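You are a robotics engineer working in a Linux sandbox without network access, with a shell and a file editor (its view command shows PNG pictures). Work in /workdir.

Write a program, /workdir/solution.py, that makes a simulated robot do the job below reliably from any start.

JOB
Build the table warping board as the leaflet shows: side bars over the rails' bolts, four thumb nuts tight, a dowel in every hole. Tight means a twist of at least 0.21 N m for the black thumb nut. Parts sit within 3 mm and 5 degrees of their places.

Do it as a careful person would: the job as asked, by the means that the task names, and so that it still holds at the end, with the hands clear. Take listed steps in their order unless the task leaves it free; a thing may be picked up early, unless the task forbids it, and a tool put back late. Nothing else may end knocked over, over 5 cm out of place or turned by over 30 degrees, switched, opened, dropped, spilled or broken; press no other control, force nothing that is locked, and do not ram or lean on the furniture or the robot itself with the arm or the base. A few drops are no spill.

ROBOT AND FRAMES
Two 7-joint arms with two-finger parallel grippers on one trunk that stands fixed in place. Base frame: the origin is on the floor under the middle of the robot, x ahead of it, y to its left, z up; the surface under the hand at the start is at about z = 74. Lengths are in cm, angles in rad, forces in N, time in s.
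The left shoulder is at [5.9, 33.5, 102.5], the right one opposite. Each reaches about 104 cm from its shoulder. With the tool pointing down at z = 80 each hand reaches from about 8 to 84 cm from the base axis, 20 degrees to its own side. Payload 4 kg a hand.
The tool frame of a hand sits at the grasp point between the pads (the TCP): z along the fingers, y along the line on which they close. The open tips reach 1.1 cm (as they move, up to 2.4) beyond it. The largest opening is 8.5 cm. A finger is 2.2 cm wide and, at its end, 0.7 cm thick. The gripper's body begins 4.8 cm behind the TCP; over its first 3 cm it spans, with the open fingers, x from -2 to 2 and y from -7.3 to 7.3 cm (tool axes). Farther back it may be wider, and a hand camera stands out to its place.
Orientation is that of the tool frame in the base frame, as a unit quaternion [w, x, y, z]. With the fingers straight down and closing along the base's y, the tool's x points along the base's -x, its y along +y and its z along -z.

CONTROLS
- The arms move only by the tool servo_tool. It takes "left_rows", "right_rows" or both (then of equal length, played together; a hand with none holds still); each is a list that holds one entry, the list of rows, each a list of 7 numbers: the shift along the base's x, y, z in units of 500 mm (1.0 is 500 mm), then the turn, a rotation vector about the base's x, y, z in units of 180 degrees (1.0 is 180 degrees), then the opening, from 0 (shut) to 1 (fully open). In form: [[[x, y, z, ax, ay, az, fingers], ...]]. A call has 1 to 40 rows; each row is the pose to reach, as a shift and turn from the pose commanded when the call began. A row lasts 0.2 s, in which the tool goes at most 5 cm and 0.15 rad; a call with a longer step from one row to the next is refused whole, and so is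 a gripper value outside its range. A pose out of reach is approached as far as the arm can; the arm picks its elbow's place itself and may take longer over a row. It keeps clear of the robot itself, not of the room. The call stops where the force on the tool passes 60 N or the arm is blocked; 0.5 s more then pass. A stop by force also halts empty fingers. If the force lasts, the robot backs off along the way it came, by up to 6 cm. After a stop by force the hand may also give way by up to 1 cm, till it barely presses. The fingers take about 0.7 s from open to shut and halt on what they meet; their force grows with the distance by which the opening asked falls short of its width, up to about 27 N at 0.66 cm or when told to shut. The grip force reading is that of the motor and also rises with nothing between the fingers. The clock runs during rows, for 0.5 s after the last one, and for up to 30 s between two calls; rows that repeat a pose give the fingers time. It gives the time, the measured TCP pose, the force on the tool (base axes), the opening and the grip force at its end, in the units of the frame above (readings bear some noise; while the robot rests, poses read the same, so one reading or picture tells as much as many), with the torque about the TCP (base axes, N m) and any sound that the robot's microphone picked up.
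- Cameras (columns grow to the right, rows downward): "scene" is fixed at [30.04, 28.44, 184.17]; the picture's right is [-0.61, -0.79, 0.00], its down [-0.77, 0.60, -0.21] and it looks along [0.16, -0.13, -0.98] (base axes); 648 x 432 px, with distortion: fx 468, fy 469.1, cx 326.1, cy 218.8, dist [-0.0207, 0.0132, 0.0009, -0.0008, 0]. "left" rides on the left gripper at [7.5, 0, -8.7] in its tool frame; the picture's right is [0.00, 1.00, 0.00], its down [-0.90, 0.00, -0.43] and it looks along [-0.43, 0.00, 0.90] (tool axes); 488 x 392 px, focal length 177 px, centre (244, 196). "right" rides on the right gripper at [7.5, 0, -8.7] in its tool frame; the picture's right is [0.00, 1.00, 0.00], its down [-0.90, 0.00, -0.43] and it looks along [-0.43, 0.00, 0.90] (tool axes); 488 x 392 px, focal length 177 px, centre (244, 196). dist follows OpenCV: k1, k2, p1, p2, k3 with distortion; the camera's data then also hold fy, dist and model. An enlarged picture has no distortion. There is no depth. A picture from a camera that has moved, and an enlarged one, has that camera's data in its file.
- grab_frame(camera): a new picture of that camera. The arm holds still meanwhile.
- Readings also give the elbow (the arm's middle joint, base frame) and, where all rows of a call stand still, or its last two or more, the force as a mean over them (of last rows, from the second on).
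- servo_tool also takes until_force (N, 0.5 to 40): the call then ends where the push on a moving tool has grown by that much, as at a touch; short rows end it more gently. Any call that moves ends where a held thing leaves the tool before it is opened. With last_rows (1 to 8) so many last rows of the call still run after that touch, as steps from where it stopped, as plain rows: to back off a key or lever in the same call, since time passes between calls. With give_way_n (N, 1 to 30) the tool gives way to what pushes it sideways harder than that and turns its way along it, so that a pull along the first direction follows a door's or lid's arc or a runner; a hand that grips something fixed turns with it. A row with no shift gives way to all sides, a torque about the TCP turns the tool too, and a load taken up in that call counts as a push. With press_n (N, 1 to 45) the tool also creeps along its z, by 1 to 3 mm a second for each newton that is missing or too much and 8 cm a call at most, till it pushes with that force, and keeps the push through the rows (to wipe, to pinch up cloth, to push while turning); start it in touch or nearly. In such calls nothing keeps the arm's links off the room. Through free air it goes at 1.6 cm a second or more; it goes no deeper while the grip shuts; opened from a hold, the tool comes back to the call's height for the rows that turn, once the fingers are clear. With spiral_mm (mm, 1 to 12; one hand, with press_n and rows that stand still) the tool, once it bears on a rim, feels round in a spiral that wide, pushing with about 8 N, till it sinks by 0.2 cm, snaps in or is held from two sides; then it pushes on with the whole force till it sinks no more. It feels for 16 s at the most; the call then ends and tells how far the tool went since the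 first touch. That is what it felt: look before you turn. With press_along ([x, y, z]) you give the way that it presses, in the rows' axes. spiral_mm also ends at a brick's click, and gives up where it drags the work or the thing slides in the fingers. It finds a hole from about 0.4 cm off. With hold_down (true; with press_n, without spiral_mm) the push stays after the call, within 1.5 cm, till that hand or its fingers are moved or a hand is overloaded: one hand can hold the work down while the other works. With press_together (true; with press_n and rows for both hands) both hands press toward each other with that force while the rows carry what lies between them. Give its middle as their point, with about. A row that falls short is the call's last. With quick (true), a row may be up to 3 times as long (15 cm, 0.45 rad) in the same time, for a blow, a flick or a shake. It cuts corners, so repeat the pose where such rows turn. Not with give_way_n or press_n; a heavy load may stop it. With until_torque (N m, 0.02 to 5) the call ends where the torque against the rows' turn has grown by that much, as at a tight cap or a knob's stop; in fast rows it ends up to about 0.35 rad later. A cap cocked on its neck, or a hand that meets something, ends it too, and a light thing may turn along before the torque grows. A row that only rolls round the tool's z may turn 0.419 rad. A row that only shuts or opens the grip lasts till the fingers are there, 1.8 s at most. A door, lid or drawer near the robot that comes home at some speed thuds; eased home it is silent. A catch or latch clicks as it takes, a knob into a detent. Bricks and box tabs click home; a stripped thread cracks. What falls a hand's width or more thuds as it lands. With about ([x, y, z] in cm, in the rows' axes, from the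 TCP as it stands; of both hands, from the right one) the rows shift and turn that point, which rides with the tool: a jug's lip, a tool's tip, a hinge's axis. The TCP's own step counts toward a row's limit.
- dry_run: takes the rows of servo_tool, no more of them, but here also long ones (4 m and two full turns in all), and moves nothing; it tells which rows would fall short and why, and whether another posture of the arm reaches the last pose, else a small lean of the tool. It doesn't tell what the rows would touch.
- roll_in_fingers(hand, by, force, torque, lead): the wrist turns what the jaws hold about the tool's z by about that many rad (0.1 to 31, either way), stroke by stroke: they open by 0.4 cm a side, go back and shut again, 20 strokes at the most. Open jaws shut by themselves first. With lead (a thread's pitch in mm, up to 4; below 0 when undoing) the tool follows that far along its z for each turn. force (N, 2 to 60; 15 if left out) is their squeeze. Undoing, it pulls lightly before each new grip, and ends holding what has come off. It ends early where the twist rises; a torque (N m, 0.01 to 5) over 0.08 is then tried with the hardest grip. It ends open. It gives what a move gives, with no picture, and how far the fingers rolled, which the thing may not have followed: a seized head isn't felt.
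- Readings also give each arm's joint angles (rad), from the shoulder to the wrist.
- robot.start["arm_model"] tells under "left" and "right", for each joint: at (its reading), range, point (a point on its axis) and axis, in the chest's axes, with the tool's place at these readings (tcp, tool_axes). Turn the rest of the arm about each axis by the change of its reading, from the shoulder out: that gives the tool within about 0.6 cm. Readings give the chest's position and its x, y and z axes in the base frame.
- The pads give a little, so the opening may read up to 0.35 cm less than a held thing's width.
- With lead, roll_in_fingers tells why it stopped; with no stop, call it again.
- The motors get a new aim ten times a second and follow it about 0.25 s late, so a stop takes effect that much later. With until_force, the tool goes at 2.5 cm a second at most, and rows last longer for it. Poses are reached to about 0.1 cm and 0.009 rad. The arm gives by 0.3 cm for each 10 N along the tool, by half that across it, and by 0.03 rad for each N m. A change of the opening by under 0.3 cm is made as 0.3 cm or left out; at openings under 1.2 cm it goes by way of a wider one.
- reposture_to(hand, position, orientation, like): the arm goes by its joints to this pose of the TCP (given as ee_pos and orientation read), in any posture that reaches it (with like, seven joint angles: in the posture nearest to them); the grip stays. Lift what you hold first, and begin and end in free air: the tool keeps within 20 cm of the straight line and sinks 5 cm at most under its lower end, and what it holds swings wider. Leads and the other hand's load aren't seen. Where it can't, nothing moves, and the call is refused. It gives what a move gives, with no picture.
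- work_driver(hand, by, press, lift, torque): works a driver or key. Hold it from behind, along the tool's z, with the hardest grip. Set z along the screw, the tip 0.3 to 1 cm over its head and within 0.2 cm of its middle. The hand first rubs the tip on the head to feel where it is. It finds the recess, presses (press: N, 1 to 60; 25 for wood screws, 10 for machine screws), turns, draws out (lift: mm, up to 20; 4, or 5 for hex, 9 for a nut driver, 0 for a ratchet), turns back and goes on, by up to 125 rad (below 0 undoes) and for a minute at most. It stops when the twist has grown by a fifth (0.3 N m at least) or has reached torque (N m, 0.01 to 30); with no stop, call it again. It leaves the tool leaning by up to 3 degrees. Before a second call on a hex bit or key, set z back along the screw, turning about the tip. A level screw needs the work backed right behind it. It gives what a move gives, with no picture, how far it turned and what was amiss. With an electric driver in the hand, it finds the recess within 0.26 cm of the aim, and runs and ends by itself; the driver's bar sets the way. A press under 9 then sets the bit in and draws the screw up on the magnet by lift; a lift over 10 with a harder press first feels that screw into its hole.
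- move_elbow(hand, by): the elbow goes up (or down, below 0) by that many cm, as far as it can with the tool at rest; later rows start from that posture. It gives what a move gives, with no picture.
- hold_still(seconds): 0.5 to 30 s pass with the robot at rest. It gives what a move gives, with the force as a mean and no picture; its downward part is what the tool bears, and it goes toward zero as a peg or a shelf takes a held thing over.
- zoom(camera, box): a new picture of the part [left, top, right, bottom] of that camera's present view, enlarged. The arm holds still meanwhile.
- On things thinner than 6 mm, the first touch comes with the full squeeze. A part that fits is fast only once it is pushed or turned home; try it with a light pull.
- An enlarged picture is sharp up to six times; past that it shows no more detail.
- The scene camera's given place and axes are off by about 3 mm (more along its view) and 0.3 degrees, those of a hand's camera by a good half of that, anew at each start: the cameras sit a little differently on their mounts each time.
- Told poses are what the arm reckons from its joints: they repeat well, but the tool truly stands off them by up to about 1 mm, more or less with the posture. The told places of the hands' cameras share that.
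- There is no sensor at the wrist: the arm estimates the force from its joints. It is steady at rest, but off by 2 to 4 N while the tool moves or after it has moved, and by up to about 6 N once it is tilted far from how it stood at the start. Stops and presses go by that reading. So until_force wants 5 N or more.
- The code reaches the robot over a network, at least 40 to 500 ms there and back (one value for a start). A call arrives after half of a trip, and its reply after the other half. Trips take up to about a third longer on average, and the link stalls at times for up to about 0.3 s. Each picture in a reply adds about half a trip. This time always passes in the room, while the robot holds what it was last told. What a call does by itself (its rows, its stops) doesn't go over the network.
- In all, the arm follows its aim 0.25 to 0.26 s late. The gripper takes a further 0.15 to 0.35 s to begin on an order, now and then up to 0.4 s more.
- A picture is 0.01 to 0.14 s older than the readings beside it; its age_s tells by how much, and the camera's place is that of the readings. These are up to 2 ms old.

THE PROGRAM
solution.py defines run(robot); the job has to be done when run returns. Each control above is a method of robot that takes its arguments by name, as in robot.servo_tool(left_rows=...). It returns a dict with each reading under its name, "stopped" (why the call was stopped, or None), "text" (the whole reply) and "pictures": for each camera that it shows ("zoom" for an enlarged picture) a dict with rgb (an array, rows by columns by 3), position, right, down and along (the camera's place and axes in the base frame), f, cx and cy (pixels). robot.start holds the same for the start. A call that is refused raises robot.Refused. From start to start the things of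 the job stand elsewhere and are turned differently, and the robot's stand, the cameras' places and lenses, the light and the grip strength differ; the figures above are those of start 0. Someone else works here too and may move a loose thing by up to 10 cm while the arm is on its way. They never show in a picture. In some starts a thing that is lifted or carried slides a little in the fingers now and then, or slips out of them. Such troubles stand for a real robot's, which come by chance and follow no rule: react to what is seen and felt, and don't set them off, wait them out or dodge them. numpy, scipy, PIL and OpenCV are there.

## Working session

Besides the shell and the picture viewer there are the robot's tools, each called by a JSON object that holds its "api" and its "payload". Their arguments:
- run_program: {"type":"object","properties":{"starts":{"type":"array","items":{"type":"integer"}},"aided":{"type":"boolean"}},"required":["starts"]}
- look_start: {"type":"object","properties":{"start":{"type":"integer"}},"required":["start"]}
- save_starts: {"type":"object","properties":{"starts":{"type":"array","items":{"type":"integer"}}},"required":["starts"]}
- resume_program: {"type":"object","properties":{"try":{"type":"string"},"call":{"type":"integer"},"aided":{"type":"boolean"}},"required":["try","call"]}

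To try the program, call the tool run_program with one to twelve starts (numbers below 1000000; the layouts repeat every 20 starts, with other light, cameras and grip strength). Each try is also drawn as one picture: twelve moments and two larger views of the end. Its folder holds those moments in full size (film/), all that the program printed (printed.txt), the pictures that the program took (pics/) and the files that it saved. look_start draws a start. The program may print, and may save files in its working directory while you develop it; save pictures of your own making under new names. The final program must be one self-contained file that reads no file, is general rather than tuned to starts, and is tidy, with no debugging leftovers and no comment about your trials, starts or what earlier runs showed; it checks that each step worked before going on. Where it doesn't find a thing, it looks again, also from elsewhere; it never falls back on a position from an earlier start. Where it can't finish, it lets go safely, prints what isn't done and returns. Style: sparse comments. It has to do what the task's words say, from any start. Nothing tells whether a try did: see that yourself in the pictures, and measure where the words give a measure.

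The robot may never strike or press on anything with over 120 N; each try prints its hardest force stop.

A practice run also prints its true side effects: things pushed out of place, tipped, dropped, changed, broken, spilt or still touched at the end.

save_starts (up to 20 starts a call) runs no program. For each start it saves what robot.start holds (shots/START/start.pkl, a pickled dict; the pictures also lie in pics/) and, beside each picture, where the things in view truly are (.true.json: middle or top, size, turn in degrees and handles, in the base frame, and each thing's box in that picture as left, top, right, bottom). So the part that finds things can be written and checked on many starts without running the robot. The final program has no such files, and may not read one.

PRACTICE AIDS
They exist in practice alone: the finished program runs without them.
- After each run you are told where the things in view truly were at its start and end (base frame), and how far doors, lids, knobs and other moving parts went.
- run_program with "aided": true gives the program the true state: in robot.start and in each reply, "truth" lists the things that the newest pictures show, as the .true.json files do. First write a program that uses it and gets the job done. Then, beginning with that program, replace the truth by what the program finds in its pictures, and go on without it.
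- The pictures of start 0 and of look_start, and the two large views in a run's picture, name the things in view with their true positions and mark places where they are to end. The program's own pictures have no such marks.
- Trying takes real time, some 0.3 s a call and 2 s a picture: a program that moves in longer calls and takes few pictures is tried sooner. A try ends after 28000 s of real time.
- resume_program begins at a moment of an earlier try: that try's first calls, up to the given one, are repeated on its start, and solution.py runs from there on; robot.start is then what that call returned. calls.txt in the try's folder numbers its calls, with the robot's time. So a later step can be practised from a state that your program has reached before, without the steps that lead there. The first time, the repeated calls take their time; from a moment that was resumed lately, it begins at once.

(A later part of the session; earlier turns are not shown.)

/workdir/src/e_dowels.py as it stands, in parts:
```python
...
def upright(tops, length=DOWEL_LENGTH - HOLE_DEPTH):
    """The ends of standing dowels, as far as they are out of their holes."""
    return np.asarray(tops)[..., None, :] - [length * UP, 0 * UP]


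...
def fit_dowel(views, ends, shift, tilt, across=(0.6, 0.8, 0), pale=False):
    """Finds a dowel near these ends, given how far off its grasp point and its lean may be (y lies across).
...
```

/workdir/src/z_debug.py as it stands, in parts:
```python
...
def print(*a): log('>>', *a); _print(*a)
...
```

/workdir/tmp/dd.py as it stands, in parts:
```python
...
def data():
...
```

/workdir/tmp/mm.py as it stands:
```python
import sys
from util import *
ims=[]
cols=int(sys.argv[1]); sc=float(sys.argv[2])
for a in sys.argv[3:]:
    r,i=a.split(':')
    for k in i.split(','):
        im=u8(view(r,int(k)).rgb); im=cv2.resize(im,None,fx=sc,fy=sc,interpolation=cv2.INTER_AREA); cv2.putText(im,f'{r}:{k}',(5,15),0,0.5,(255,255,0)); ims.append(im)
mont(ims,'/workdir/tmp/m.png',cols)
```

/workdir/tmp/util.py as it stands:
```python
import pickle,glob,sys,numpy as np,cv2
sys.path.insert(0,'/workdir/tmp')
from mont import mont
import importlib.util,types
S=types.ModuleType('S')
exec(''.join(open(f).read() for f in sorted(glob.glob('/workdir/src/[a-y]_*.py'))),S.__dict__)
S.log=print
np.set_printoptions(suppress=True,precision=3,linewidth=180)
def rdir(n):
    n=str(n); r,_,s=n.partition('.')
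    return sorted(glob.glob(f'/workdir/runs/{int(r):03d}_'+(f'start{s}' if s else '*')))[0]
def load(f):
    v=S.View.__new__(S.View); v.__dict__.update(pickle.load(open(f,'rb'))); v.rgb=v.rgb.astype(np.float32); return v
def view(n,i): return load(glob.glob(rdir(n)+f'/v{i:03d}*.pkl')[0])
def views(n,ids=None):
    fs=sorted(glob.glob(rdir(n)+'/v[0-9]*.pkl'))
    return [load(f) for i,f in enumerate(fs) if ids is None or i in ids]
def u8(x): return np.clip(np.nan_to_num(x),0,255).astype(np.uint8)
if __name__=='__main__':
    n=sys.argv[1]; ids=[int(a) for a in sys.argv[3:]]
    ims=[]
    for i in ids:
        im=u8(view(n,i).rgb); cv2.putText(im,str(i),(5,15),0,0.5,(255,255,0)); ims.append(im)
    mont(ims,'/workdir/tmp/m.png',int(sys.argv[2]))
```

View /workdir/tmp/m.png

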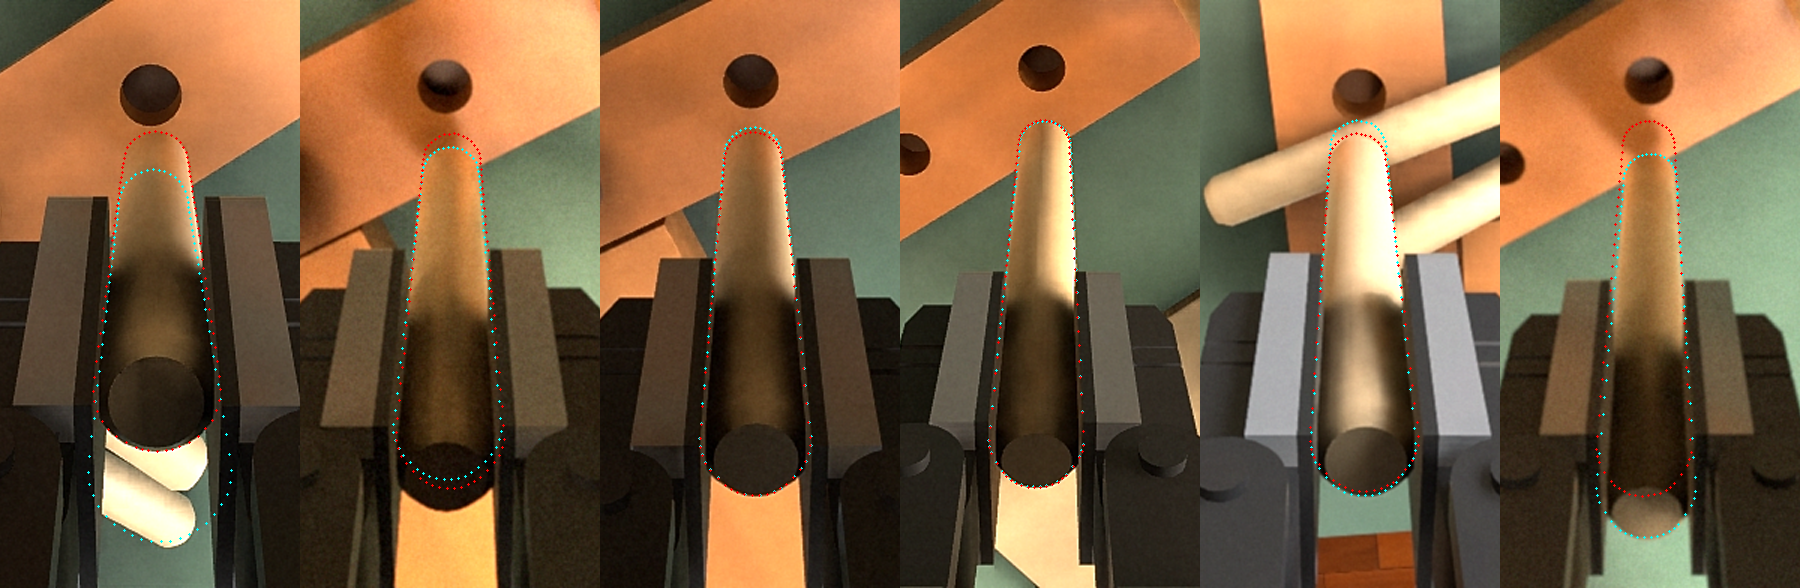

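```bash
cd /workdir/tmp && cat > ds2.py <<'EOF'
from dd import *
for e in [e for e in data() if e['kind']=='rack'][int(sys.argv[1])::2]:
    v=view(e['run'],e['v'])
    top=e['top']; ends,sh=S.fit_dowel([v],S.upright(top),(0.3,0.3,0.03),0.05,pale=True)
    e2,sh2=S.fit_dowel([v],S.upright(top),(0.3,0.3,0.03),0.05)
    g,gs=S.fit_dowel([v],S.upright(top+[2.25,2.25,0]),(0.3,0.3,0.03),0.05,pale=True)
    d=ends-S.upright(top)
    print(e['run'],e['v'],d[1].round(2),(e2[1]-ends[1]).round(2)[:2],(d[0]-d[1]).round(2)[:2],sh.round(2),sh2.round(2),'ghost',gs.round(2),'***' if np.abs(d).max()>0.4 or sh[0]<0.6 or sh[2]<0.6 or gs[0]>0.3 or np.abs(e2[1]-ends[1]).max()>.1 else '')
EOF
(python3 ds2.py 0 > o0.txt &  python3 ds2.py 1 > o1.txt; wait); cat o0.txt o1.txt | grep '\*\*\*' | sort | sed 's/  */ /g'; cat o0.txt o1.txt | wc -l
```

```text
24.5 164 [-0.06 0.09 0.01] [-0. -0.] [-0.3 -0.11] [0.66 0.5 1. ] [0.78 0.1 0.61] ghost [0.57 0.48 0.63] ***
24.5 167 [-0.12 0.19 -0.01] [-0.02 -0.02] [-0.9 -0.77] [0.57 0.55 1. ] [0.79 0.07 0.65] ghost [0.21 0.41 0.3 ] ***
24.5 170 [-0.07 0.14 0.01] [-0.01 -0.01] [-0.61 -0.43] [0.18 0.62 1. ] [0.64 0.11 0.63] ghost [0.84 0.49 0.63] ***
24.5 173 [-0.07 0.11 0. ] [-0.01 -0. ] [-0.11 -0.04] [0.17 0.46 1. ] [0.82 0.08 0.62] ghost [0.76 0.24 0.9 ] ***
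26.13 112 [-0.17 0.1 0.01] [0.01 0.01] [0.09 0.07] [0.87 0.46 1. ] [0.7 0.05 0.58] ghost [0.73 0.2 0.35] ***
26.13 121 [-0.16 0.01 0.01] [-0. 0.] [-0.01 -0.02] [1. 0.5 1. ] [0.97 0.22 0.65] ghost [0.38 0.07 0.94] ***
26.13 139 [-0.17 0.19 -0.02] [0. 0.] [-0.63 -1.23] [1. 1. 0.9] [0.93 0.6 0.31] ghost [0.48 0.22 0.73] ***
26.13 143 [-0.11 0.07 -0.02] [-0. -0.] [-0.64 -1.24] [1. 1. 0.9] [0.92 0.6 0.3 ] ghost [0.65 0.02 0.61] ***
26.13 147 [-0.11 0.11 -0.03] [-0. -0.] [-0.66 -1.24] [1. 1. 0.91] [0.93 0.6 0.33] ghost [0.36 0.03 0.13] ***
26.13 151 [-0.1 0.02 -0.03] [0. 0.] [-0.66 -1.24] [1. 1. 0.9] [0.92 0.6 0.3 ] ghost [0.61 0.19 0.34] ***
26.13 155 [-0.13 0.06 -0.02] [-0. -0.] [-0.65 -1.24] [1. 1. 0.93] [0.92 0.58 0.31] ghost [0.51 0.1 0.5 ] ***
27.1 102 [-0.09 -0.01 -0.01] [0.01 0. ] [-0.63 -0.3 ] [0.85 0.53 1. ] [0.18 0.04 0.63] ghost [0.3 0.11 0.86] ***
27.1 105 [-0.09 0.01 0.02] [-0.01 -0. ] [-0.21 -0.06] [0.52 0.38 1. ] [0.59 0.04 0.55] ghost [0.46 0.24 0.21] ***
27.1 108 [-0.21 0.09 -0. ] [-0.03 -0.02] [-1.15 -0.49] [0.65 0.66 1. ] [0.76 0.08 0.5 ] ghost [0. 0.3 0.27] ***
27.1 115 [-0. -0.07 -0. ] [-0.01 0.01] [-0.19 0.26] [1. 0.52 1. ] [0.98 0.1 0.65] ghost [0.4 0.03 0.91] ***
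27.1 130 [-0.2 0.09 0.01] [0.56 0.09] [-0.04 0.04] [0.97 0.61 0.8 ] [0.79 0.19 0.12] ghost [0.08 0.53 0.67] ***
27.1 134 [-0.23 0.08 -0. ] [0.73 0.12] [0.14 0.06] [0.96 0.68 0.83] [0.83 0.3 0.34] ghost [0.1 0.63 0.69] ***
27.1 99 [0.02 0.01 0.01] [ 0.01 -0. ] [-0.31 -0.1 ] [0.16 0.39 1. ] [0.48 0.04 0.59] ghost [0.35 0.19 0.58] ***
27.10 106 [-0.19 0.04 -0. ] [0. 0.] [-0.23 0.37] [1. 0.83 1. ] [1. 0.28 0.92] ghost [0. 0.22 0. ] ***
27.10 109 [-0.17 0.05 0.01] [-0. -0.] [0.06 0.05] [0.99 0.47 1. ] [0.85 0.15 0.63] ghost [0.83 0.15 0.46] ***
27.10 129 [-0.13 -0.07 -0.02] [ 0. -0.] [-0.3 0.52] [1. 0.72 1. ] [0.99 0.2 0.66] ghost [0.1 0.12 0.72] ***
27.10 132 [-0.27 -0.01 -0.01] [-0. -0.] [-0.17 0.39] [1. 0.82 1. ] [0.95 0.24 0.66] ghost [0.07 0.44 0.64] ***
27.2 118 [-0.07 0.06 0.01] [-0.02 0.04] [-0.51 0.77] [1. 0.76 1. ] [0.94 0.19 0.93] ghost [0. 0.38 0. ] ***
27.2 122 [-0.07 0.03 -0. ] [-0. 0.] [-0.05 0.04] [1. 0.52 1. ] [0.99 0.21 0.65] ghost [0.41 0.1 0.6 ] ***
27.2 133 [-0.17 0.05 0.01] [-0.04 -0.02] [-0.81 -0.49] [0.95 0.69 1. ] [0.8 0.05 0.6 ] ghost [0. 0.31 0. ] ***
27.2 137 [-0.23 0.02 0.02] [-0. -0.] [-0.67 -0.36] [0.81 0.73 1. ] [0.65 0.15 0.6 ] ghost [0. 0.49 0.08] ***
27.3 123 [-0.13 0.01 -0.03] [-0. 0.] [ 0.1 -0.11] [1. 1. 1.] [0.85 0.52 0.65] ghost [0.42 0.34 0.77] ***
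27.3 143 [ 0.73 0.18 -0.02] [-0.8 -0.11] [-0.15 -0.05] [1. 0.61 0.91] [0.71 0.21 0.21] ghost [0. 0.58 0. ] ***
27.4 125 [-0.12 0.28 -0.01] [-0. 0.] [ 0.05 -0.14] [1. 1. 1.] [1. 0.67 0.67] ghost [0.36 0.12 0.69] ***
27.6 105 [ 0.89 0.36 -0. ] [ 0.49 -0.18] [-0.39 -0.01] [0. 0. 0.77] [0. 0.01 0.67] ghost [0. 0. 1.] ***
27.6 109 [ 0.89 0.3 -0. ] [ 0.51 -0.12] [-0.27 -0.02] [0. 0. 0.77] [0.01 0.01 0.67] ghost [0. 0. 0.95] ***
27.6 113 [ 0.93 0.62 -0.01] [ 0.52 -0.47] [-0.31 -0.16] [0. 0. 0.89] [0.01 0.01 0.67] ghost [0. 0. 0.86] ***
27.6 117 [ 0.91 -0.03 -0. ] [0.52 0.26] [-0.35 0.06] [0. 0. 0.8] [0.01 0.01 0.67] ghost [0. 0. 0.81] ***
27.6 121 [ 0.87 -0.07 -0.01] [0.51 0.14] [-0.43 0.11] [0. 0. 0.77] [0.01 0.01 0.67] ghost [0. 0. 1.] ***
27.6 125 [ 0.91 -0.08 -0. ] [0.51 0.34] [-0.27 0.06] [0. 0. 0.79] [0.01 0.01 0.67] ghost [0. 0. 0.9] ***
27.6 129 [ 0.92 -0.18 -0. ] [0.51 0.26] [-0.29 0.14] [0. 0. 0.78] [0.01 0.01 0.67] ghost [0. 0. 1.] ***
27.6 133 [ 0.85 -0.02 -0.01] [0.52 0.14] [-0.33 0.21] [0. 0. 0.77] [0.01 0.01 0.67] ghost [0. 0. 1.] ***
27.6 137 [ 0.9 -0.12 -0. ] [0.52 0.34] [-0.27 0.15] [0. 0. 0.77] [0. 0.01 0.67] ghost [0. 0. 0.82] ***
27.6 141 [ 0.89 0.4 -0. ] [ 0.52 -0.29] [-0.35 -0.17] [0. 0. 0.86] [0.01 0.01 0.67] ghost [0. 0. 0.54] ***
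27.9 115 [-0.08 0.1 -0. ] [0. 0.] [-1.06 -0.46] [0.99 0.74 1. ] [0.51 0.2 0.65] ghost [0. 0.4 0.13] ***
27.9 122 [-0.04 0.03 -0.01] [0. 0.] [ 0.09 -0.06] [1. 1. 1.] [1. 0.66 0.7 ] ghost [0.39 0.2 0.63] ***
28.15 111 [-0.04 0.18 0.01] [-0. -0.] [ 0.09 -0.07] [0.5 1. 1. ] [1. 0.66 0.68] ghost [0. 0.42 0.63] ***
28.15 120 [0.09 0.05 0. ] [-0. 0.] [ 0.15 -0.14] [0.5 1. 1. ] [1. 0.65 0.67] ghost [0. 0.4 0. ] ***
28.15 255 [-0.02 0.01 0.01] [ 0. -0.] [ 0.14 -0.12] [0.3 1. 1. ] [1. 0.59 0.6 ] ghost [0. 0. 0.54] ***
28.15 362 [-0.02 0.05 0. ] [-0. 0.] [ 0.13 -0.12] [0.58 1. 1. ] [1. 0.66 0.77] ghost [0. 0.16 0.17] ***
126
```

```bash
cd /workdir/tmp && python3 mm.py 5 0.8 28.11:298,299,319,320,321,341,342,343,395,396,397,419,420,421 28.12:119 && cd .. && awk '/view 298/{f=1} f' runs/028_start11/log.txt | head -22 | cut -c1-260;  grep -n "6[0-9]\.[0-9] N\|stopped in.*force" runs/028_start11/log.txt | cut -c1-300 | head
```

```text
  view 298
lies [ 0.09 -0.09  0.08] [ 0.08 -0.07  0.09] [0.97 1.   1.  ]
  [2446] l [30.81 57.02 78.63] [214.7  17.1  -0.2] F [ 0.2 -1.6  1.5] M [0.24, 0.18, 0.12] w 2.85 j [-1.2  0.6 -0.5  2.5 -1.  -0.2  1.2] 
  [2448] l [30.79 56.98 77.14] [214.7  17.3  -0.1] F [ 1.7 -1.5  2.5] M [0.21, 0.44, 0.09] w 2.85 j [-1.2  0.6 -0.5  2.5 -0.9 -0.3  1.1] 
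at fallen 0.07567806261532439
  [2450] l [30.88 56.97 77.19] [214.7  17.3   0. ] F [ 2.6 -2.   5.2] M [0.25, 0.32, 0.13] w 1.21 j [-1.2  0.6 -0.5  2.5 -0.9 -0.3  1.1] 
  [2451] l [30.82 56.99 78.57] [214.7  17.2  -0.2] F [ 1.4 -1.7  0.1] M [0.33, 0.22, 0.12] w 1.21 j [-1.2  0.6 -0.5  2.5 -1.  -0.2  1.2] 
  view 299
in hand [ 1.26 -0.    2.86] [ 2.47 -0.07  0.24] [0.96 1.   1.  ]
carry 23 [80.9, 80.9, 80.9, 80.9, 80.9, 80.9, 80.9, 80.9, 80.9, 80.9, 80.9, 80.9, 80.9, 81.3, 81.7, 82.1, 82.1, 82.1, 82.1, 82.1, 81.8, 80.9, 80.9]
  [2453] l [30.79 57.01 80.92] [214.7  17.2  -0.2] F [ 0.6 -2.2  0.1] M [0.36, 0.09, 0.09] w 1.21 j [-1.   0.4 -0.3  2.4 -1.1 -0.1  1.3] 
  [2458] l [42.06 16.67 80.92] [270.7  17.3   0. ] F [-0.3 -0.2  0.2] M [0.13, 0.03, 0.05] w 1.21 j [ 0.2  0.7 -0.6  1.8 -2.4 -1.   0.3] 
  [2462] l [42.04 16.64 76.55] [270.7  17.2   0. ] F [ 0.  -1.1  4.3] M [0.29, 0.11, 0.11] w 1.21 j [ 0.3  0.8 -0.5  1.9 -2.3 -0.9  0.3] 
  [2464] l [42.03 16.64 76.56] [270.7  17.2   0. ] F [ 0.7 -1.9  0.1] M [0.28, 0.12, 0.12] w 2.81 j [ 0.3  0.8 -0.5  1.9 -2.3 -0.9  0.3] 
  [2465] l [42.08 16.67 79.47] [270.7  17.2   0.1] F [ 0.  -1.8 -0.5] M [0.26, 0.1, -0.15] w 2.81 j [ 0.2  0.8 -0.6  1.8 -2.4 -1.   0.3] 
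  [2470] l [40.55 23.13 89.89] [163.4   0.    0.1] F [ 0.3 -0.2  1.4] M [0.02, 0.17, 0.11] w 8.5 j [-0.6  0.7 -1.3  2.  -2.4 -1.1  2.3] 
  view 300
  [2473] l [30.79 18.71 89.94] [163.4   0.    0. ] F [ 1.2 -0.4  0.4] M [0.01, 0.17, 0.16] w 8.5 j [-0.5  0.6 -1.4  2.2 -2.5 -1.   2.1] 
  view 301
  [2475] l [34.8  32.17 89.93] [163.4   0.    0.2] F [ 1.  -1.4  1.1] M [0.17, 0.08, 0.05] w 8.5 j [-1.   0.7 -1.5  2.2 -2.4 -1.1  2.5] 
  view 302
fallen [42.05 26.02 74.61] [42.13 15.02 74.67] [1. 1. 1.]
108:  [158] l [30.95 19.47 76.95] [89.9  0.2 -0.2] F [ 0.3 -0.6 -1.6] M [0.06, 0.09, 0.18] w 4.02 j [ 0.2  0.6 -0.4  2.4  0.8  0.3  0.3] stopped in row 3 (left hand): the force on the tool changed by as much as was asked; the commanded pose now lies on the row's line, as far along as the tool got st
109:  [159] l [30.97 19.43 76.95] [89.9  0.2 -0.2] F [ 0.5 -0.3 -2.3] M [-0.06, 0.17, 0.27] w 4.02 j [ 0.2  0.6 -0.4  2.4  0.8  0.3  0.3] stopped in row 2 (left hand): the force on the tool changed by as much as was asked; the commanded pose now lies on the row's line, as far along as the tool got s
129:  [184] l [30.95 19.22 77.09] [90.  -0.2  0. ] F [ 0.6 -0.3 -1.9] M [0.04, 0.14, 0.01] w 4.02 j [ 0.2  0.6 -0.4  2.4  0.8  0.3  0.3] stopped in row 3 (left hand): the force on the tool changed by as much as was asked; the commanded pose now lies on the row's line, as far along as the tool got st
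130:  [185] l [30.92 19.22 77.08] [90.  -0.2  0.1] F [ 1.8 -1.1 -1.3] M [0.04, 0.31, 0.11] w 4.02 j [ 0.2  0.6 -0.4  2.4  0.8  0.3  0.3] stopped in row 2 (left hand): the force on the tool changed by as much as was asked; the commanded pose now lies on the row's line, as far along as the tool got st
153:  [220] l [43.04  3.27 77.58] [180.3  -0.2   0.1] F [0.4 0.9 1.9] M [-0.09, 0.06, 0.24] w 4.02 j [ 0.6  0.8 -0.1  1.7  0.2  0.7 -0.8] stopped in row 12 (left hand): the force on the tool changed by as much as was asked; the commanded pose now lies on the row's line, as far along as the tool got 
154:  [221] l [43.03  3.28 77.58] [180.3  -0.3   0.1] F [ 1.1 -0.2 -0.5] M [-0.14, 0.2, 0.22] w 4.02 j [ 0.6  0.8 -0.1  1.7  0.2  0.7 -0.8] stopped in row 3 (left hand): the force on the tool changed by as much as was asked; the commanded pose now lies on the row's line, as far along as the tool got
202:  [295] l [42.93 35.38 78.18] [180.8   0.1  -0.1] F [ 1.2 -0.3  1.9] M [-0.08, 0.21, 0.35] w 4.02 j [-0.   0.6  0.1  2.1 -0.1  0.4  0.1] stopped in row 10 (left hand): the force on the tool changed by as much as was asked; the commanded pose now lies on the row's line, as far along as the tool g
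203:  [297] l [42.9  35.38 78.14] [180.9  -0.1  -0.1] F [ 1.1 -0.4 -0.9] M [-0.02, 0.2, 0.1] w 4.02 j [-0.   0.6  0.1  2.1 -0.1  0.5  0.1] stopped in row 3 (left hand): the force on the tool changed by as much as was asked; the commanded pose now lies on the row's line, as far along as the tool got 
270:  [399] r [55.2   3.75 79.74] [217.   -1.2  -0.5] F [ 0.  -0.2  1.8] M [0.11, 0.05, 0.09] w 2.77 j [ 0.9  1.   0.7  1.1 -0.6  1.2  0.4] stopped in row 7 (right hand): the force on the tool changed by as much as was asked; the commanded pose now lies on the row's line, as far along as the tool go
271:  [401] r [55.19  3.75 79.74] [217.   -1.2  -0.4] F [-0.2 -0.2  2.2] M [0.18, 0.1, 0.08] w 2.77 j [ 0.9  1.   0.7  1.1 -0.6  1.2  0.4] stopped in row 4 (right hand): the force on the tool changed by as much as was asked; the commanded pose now lies on the row's line, as far along as the tool got
```

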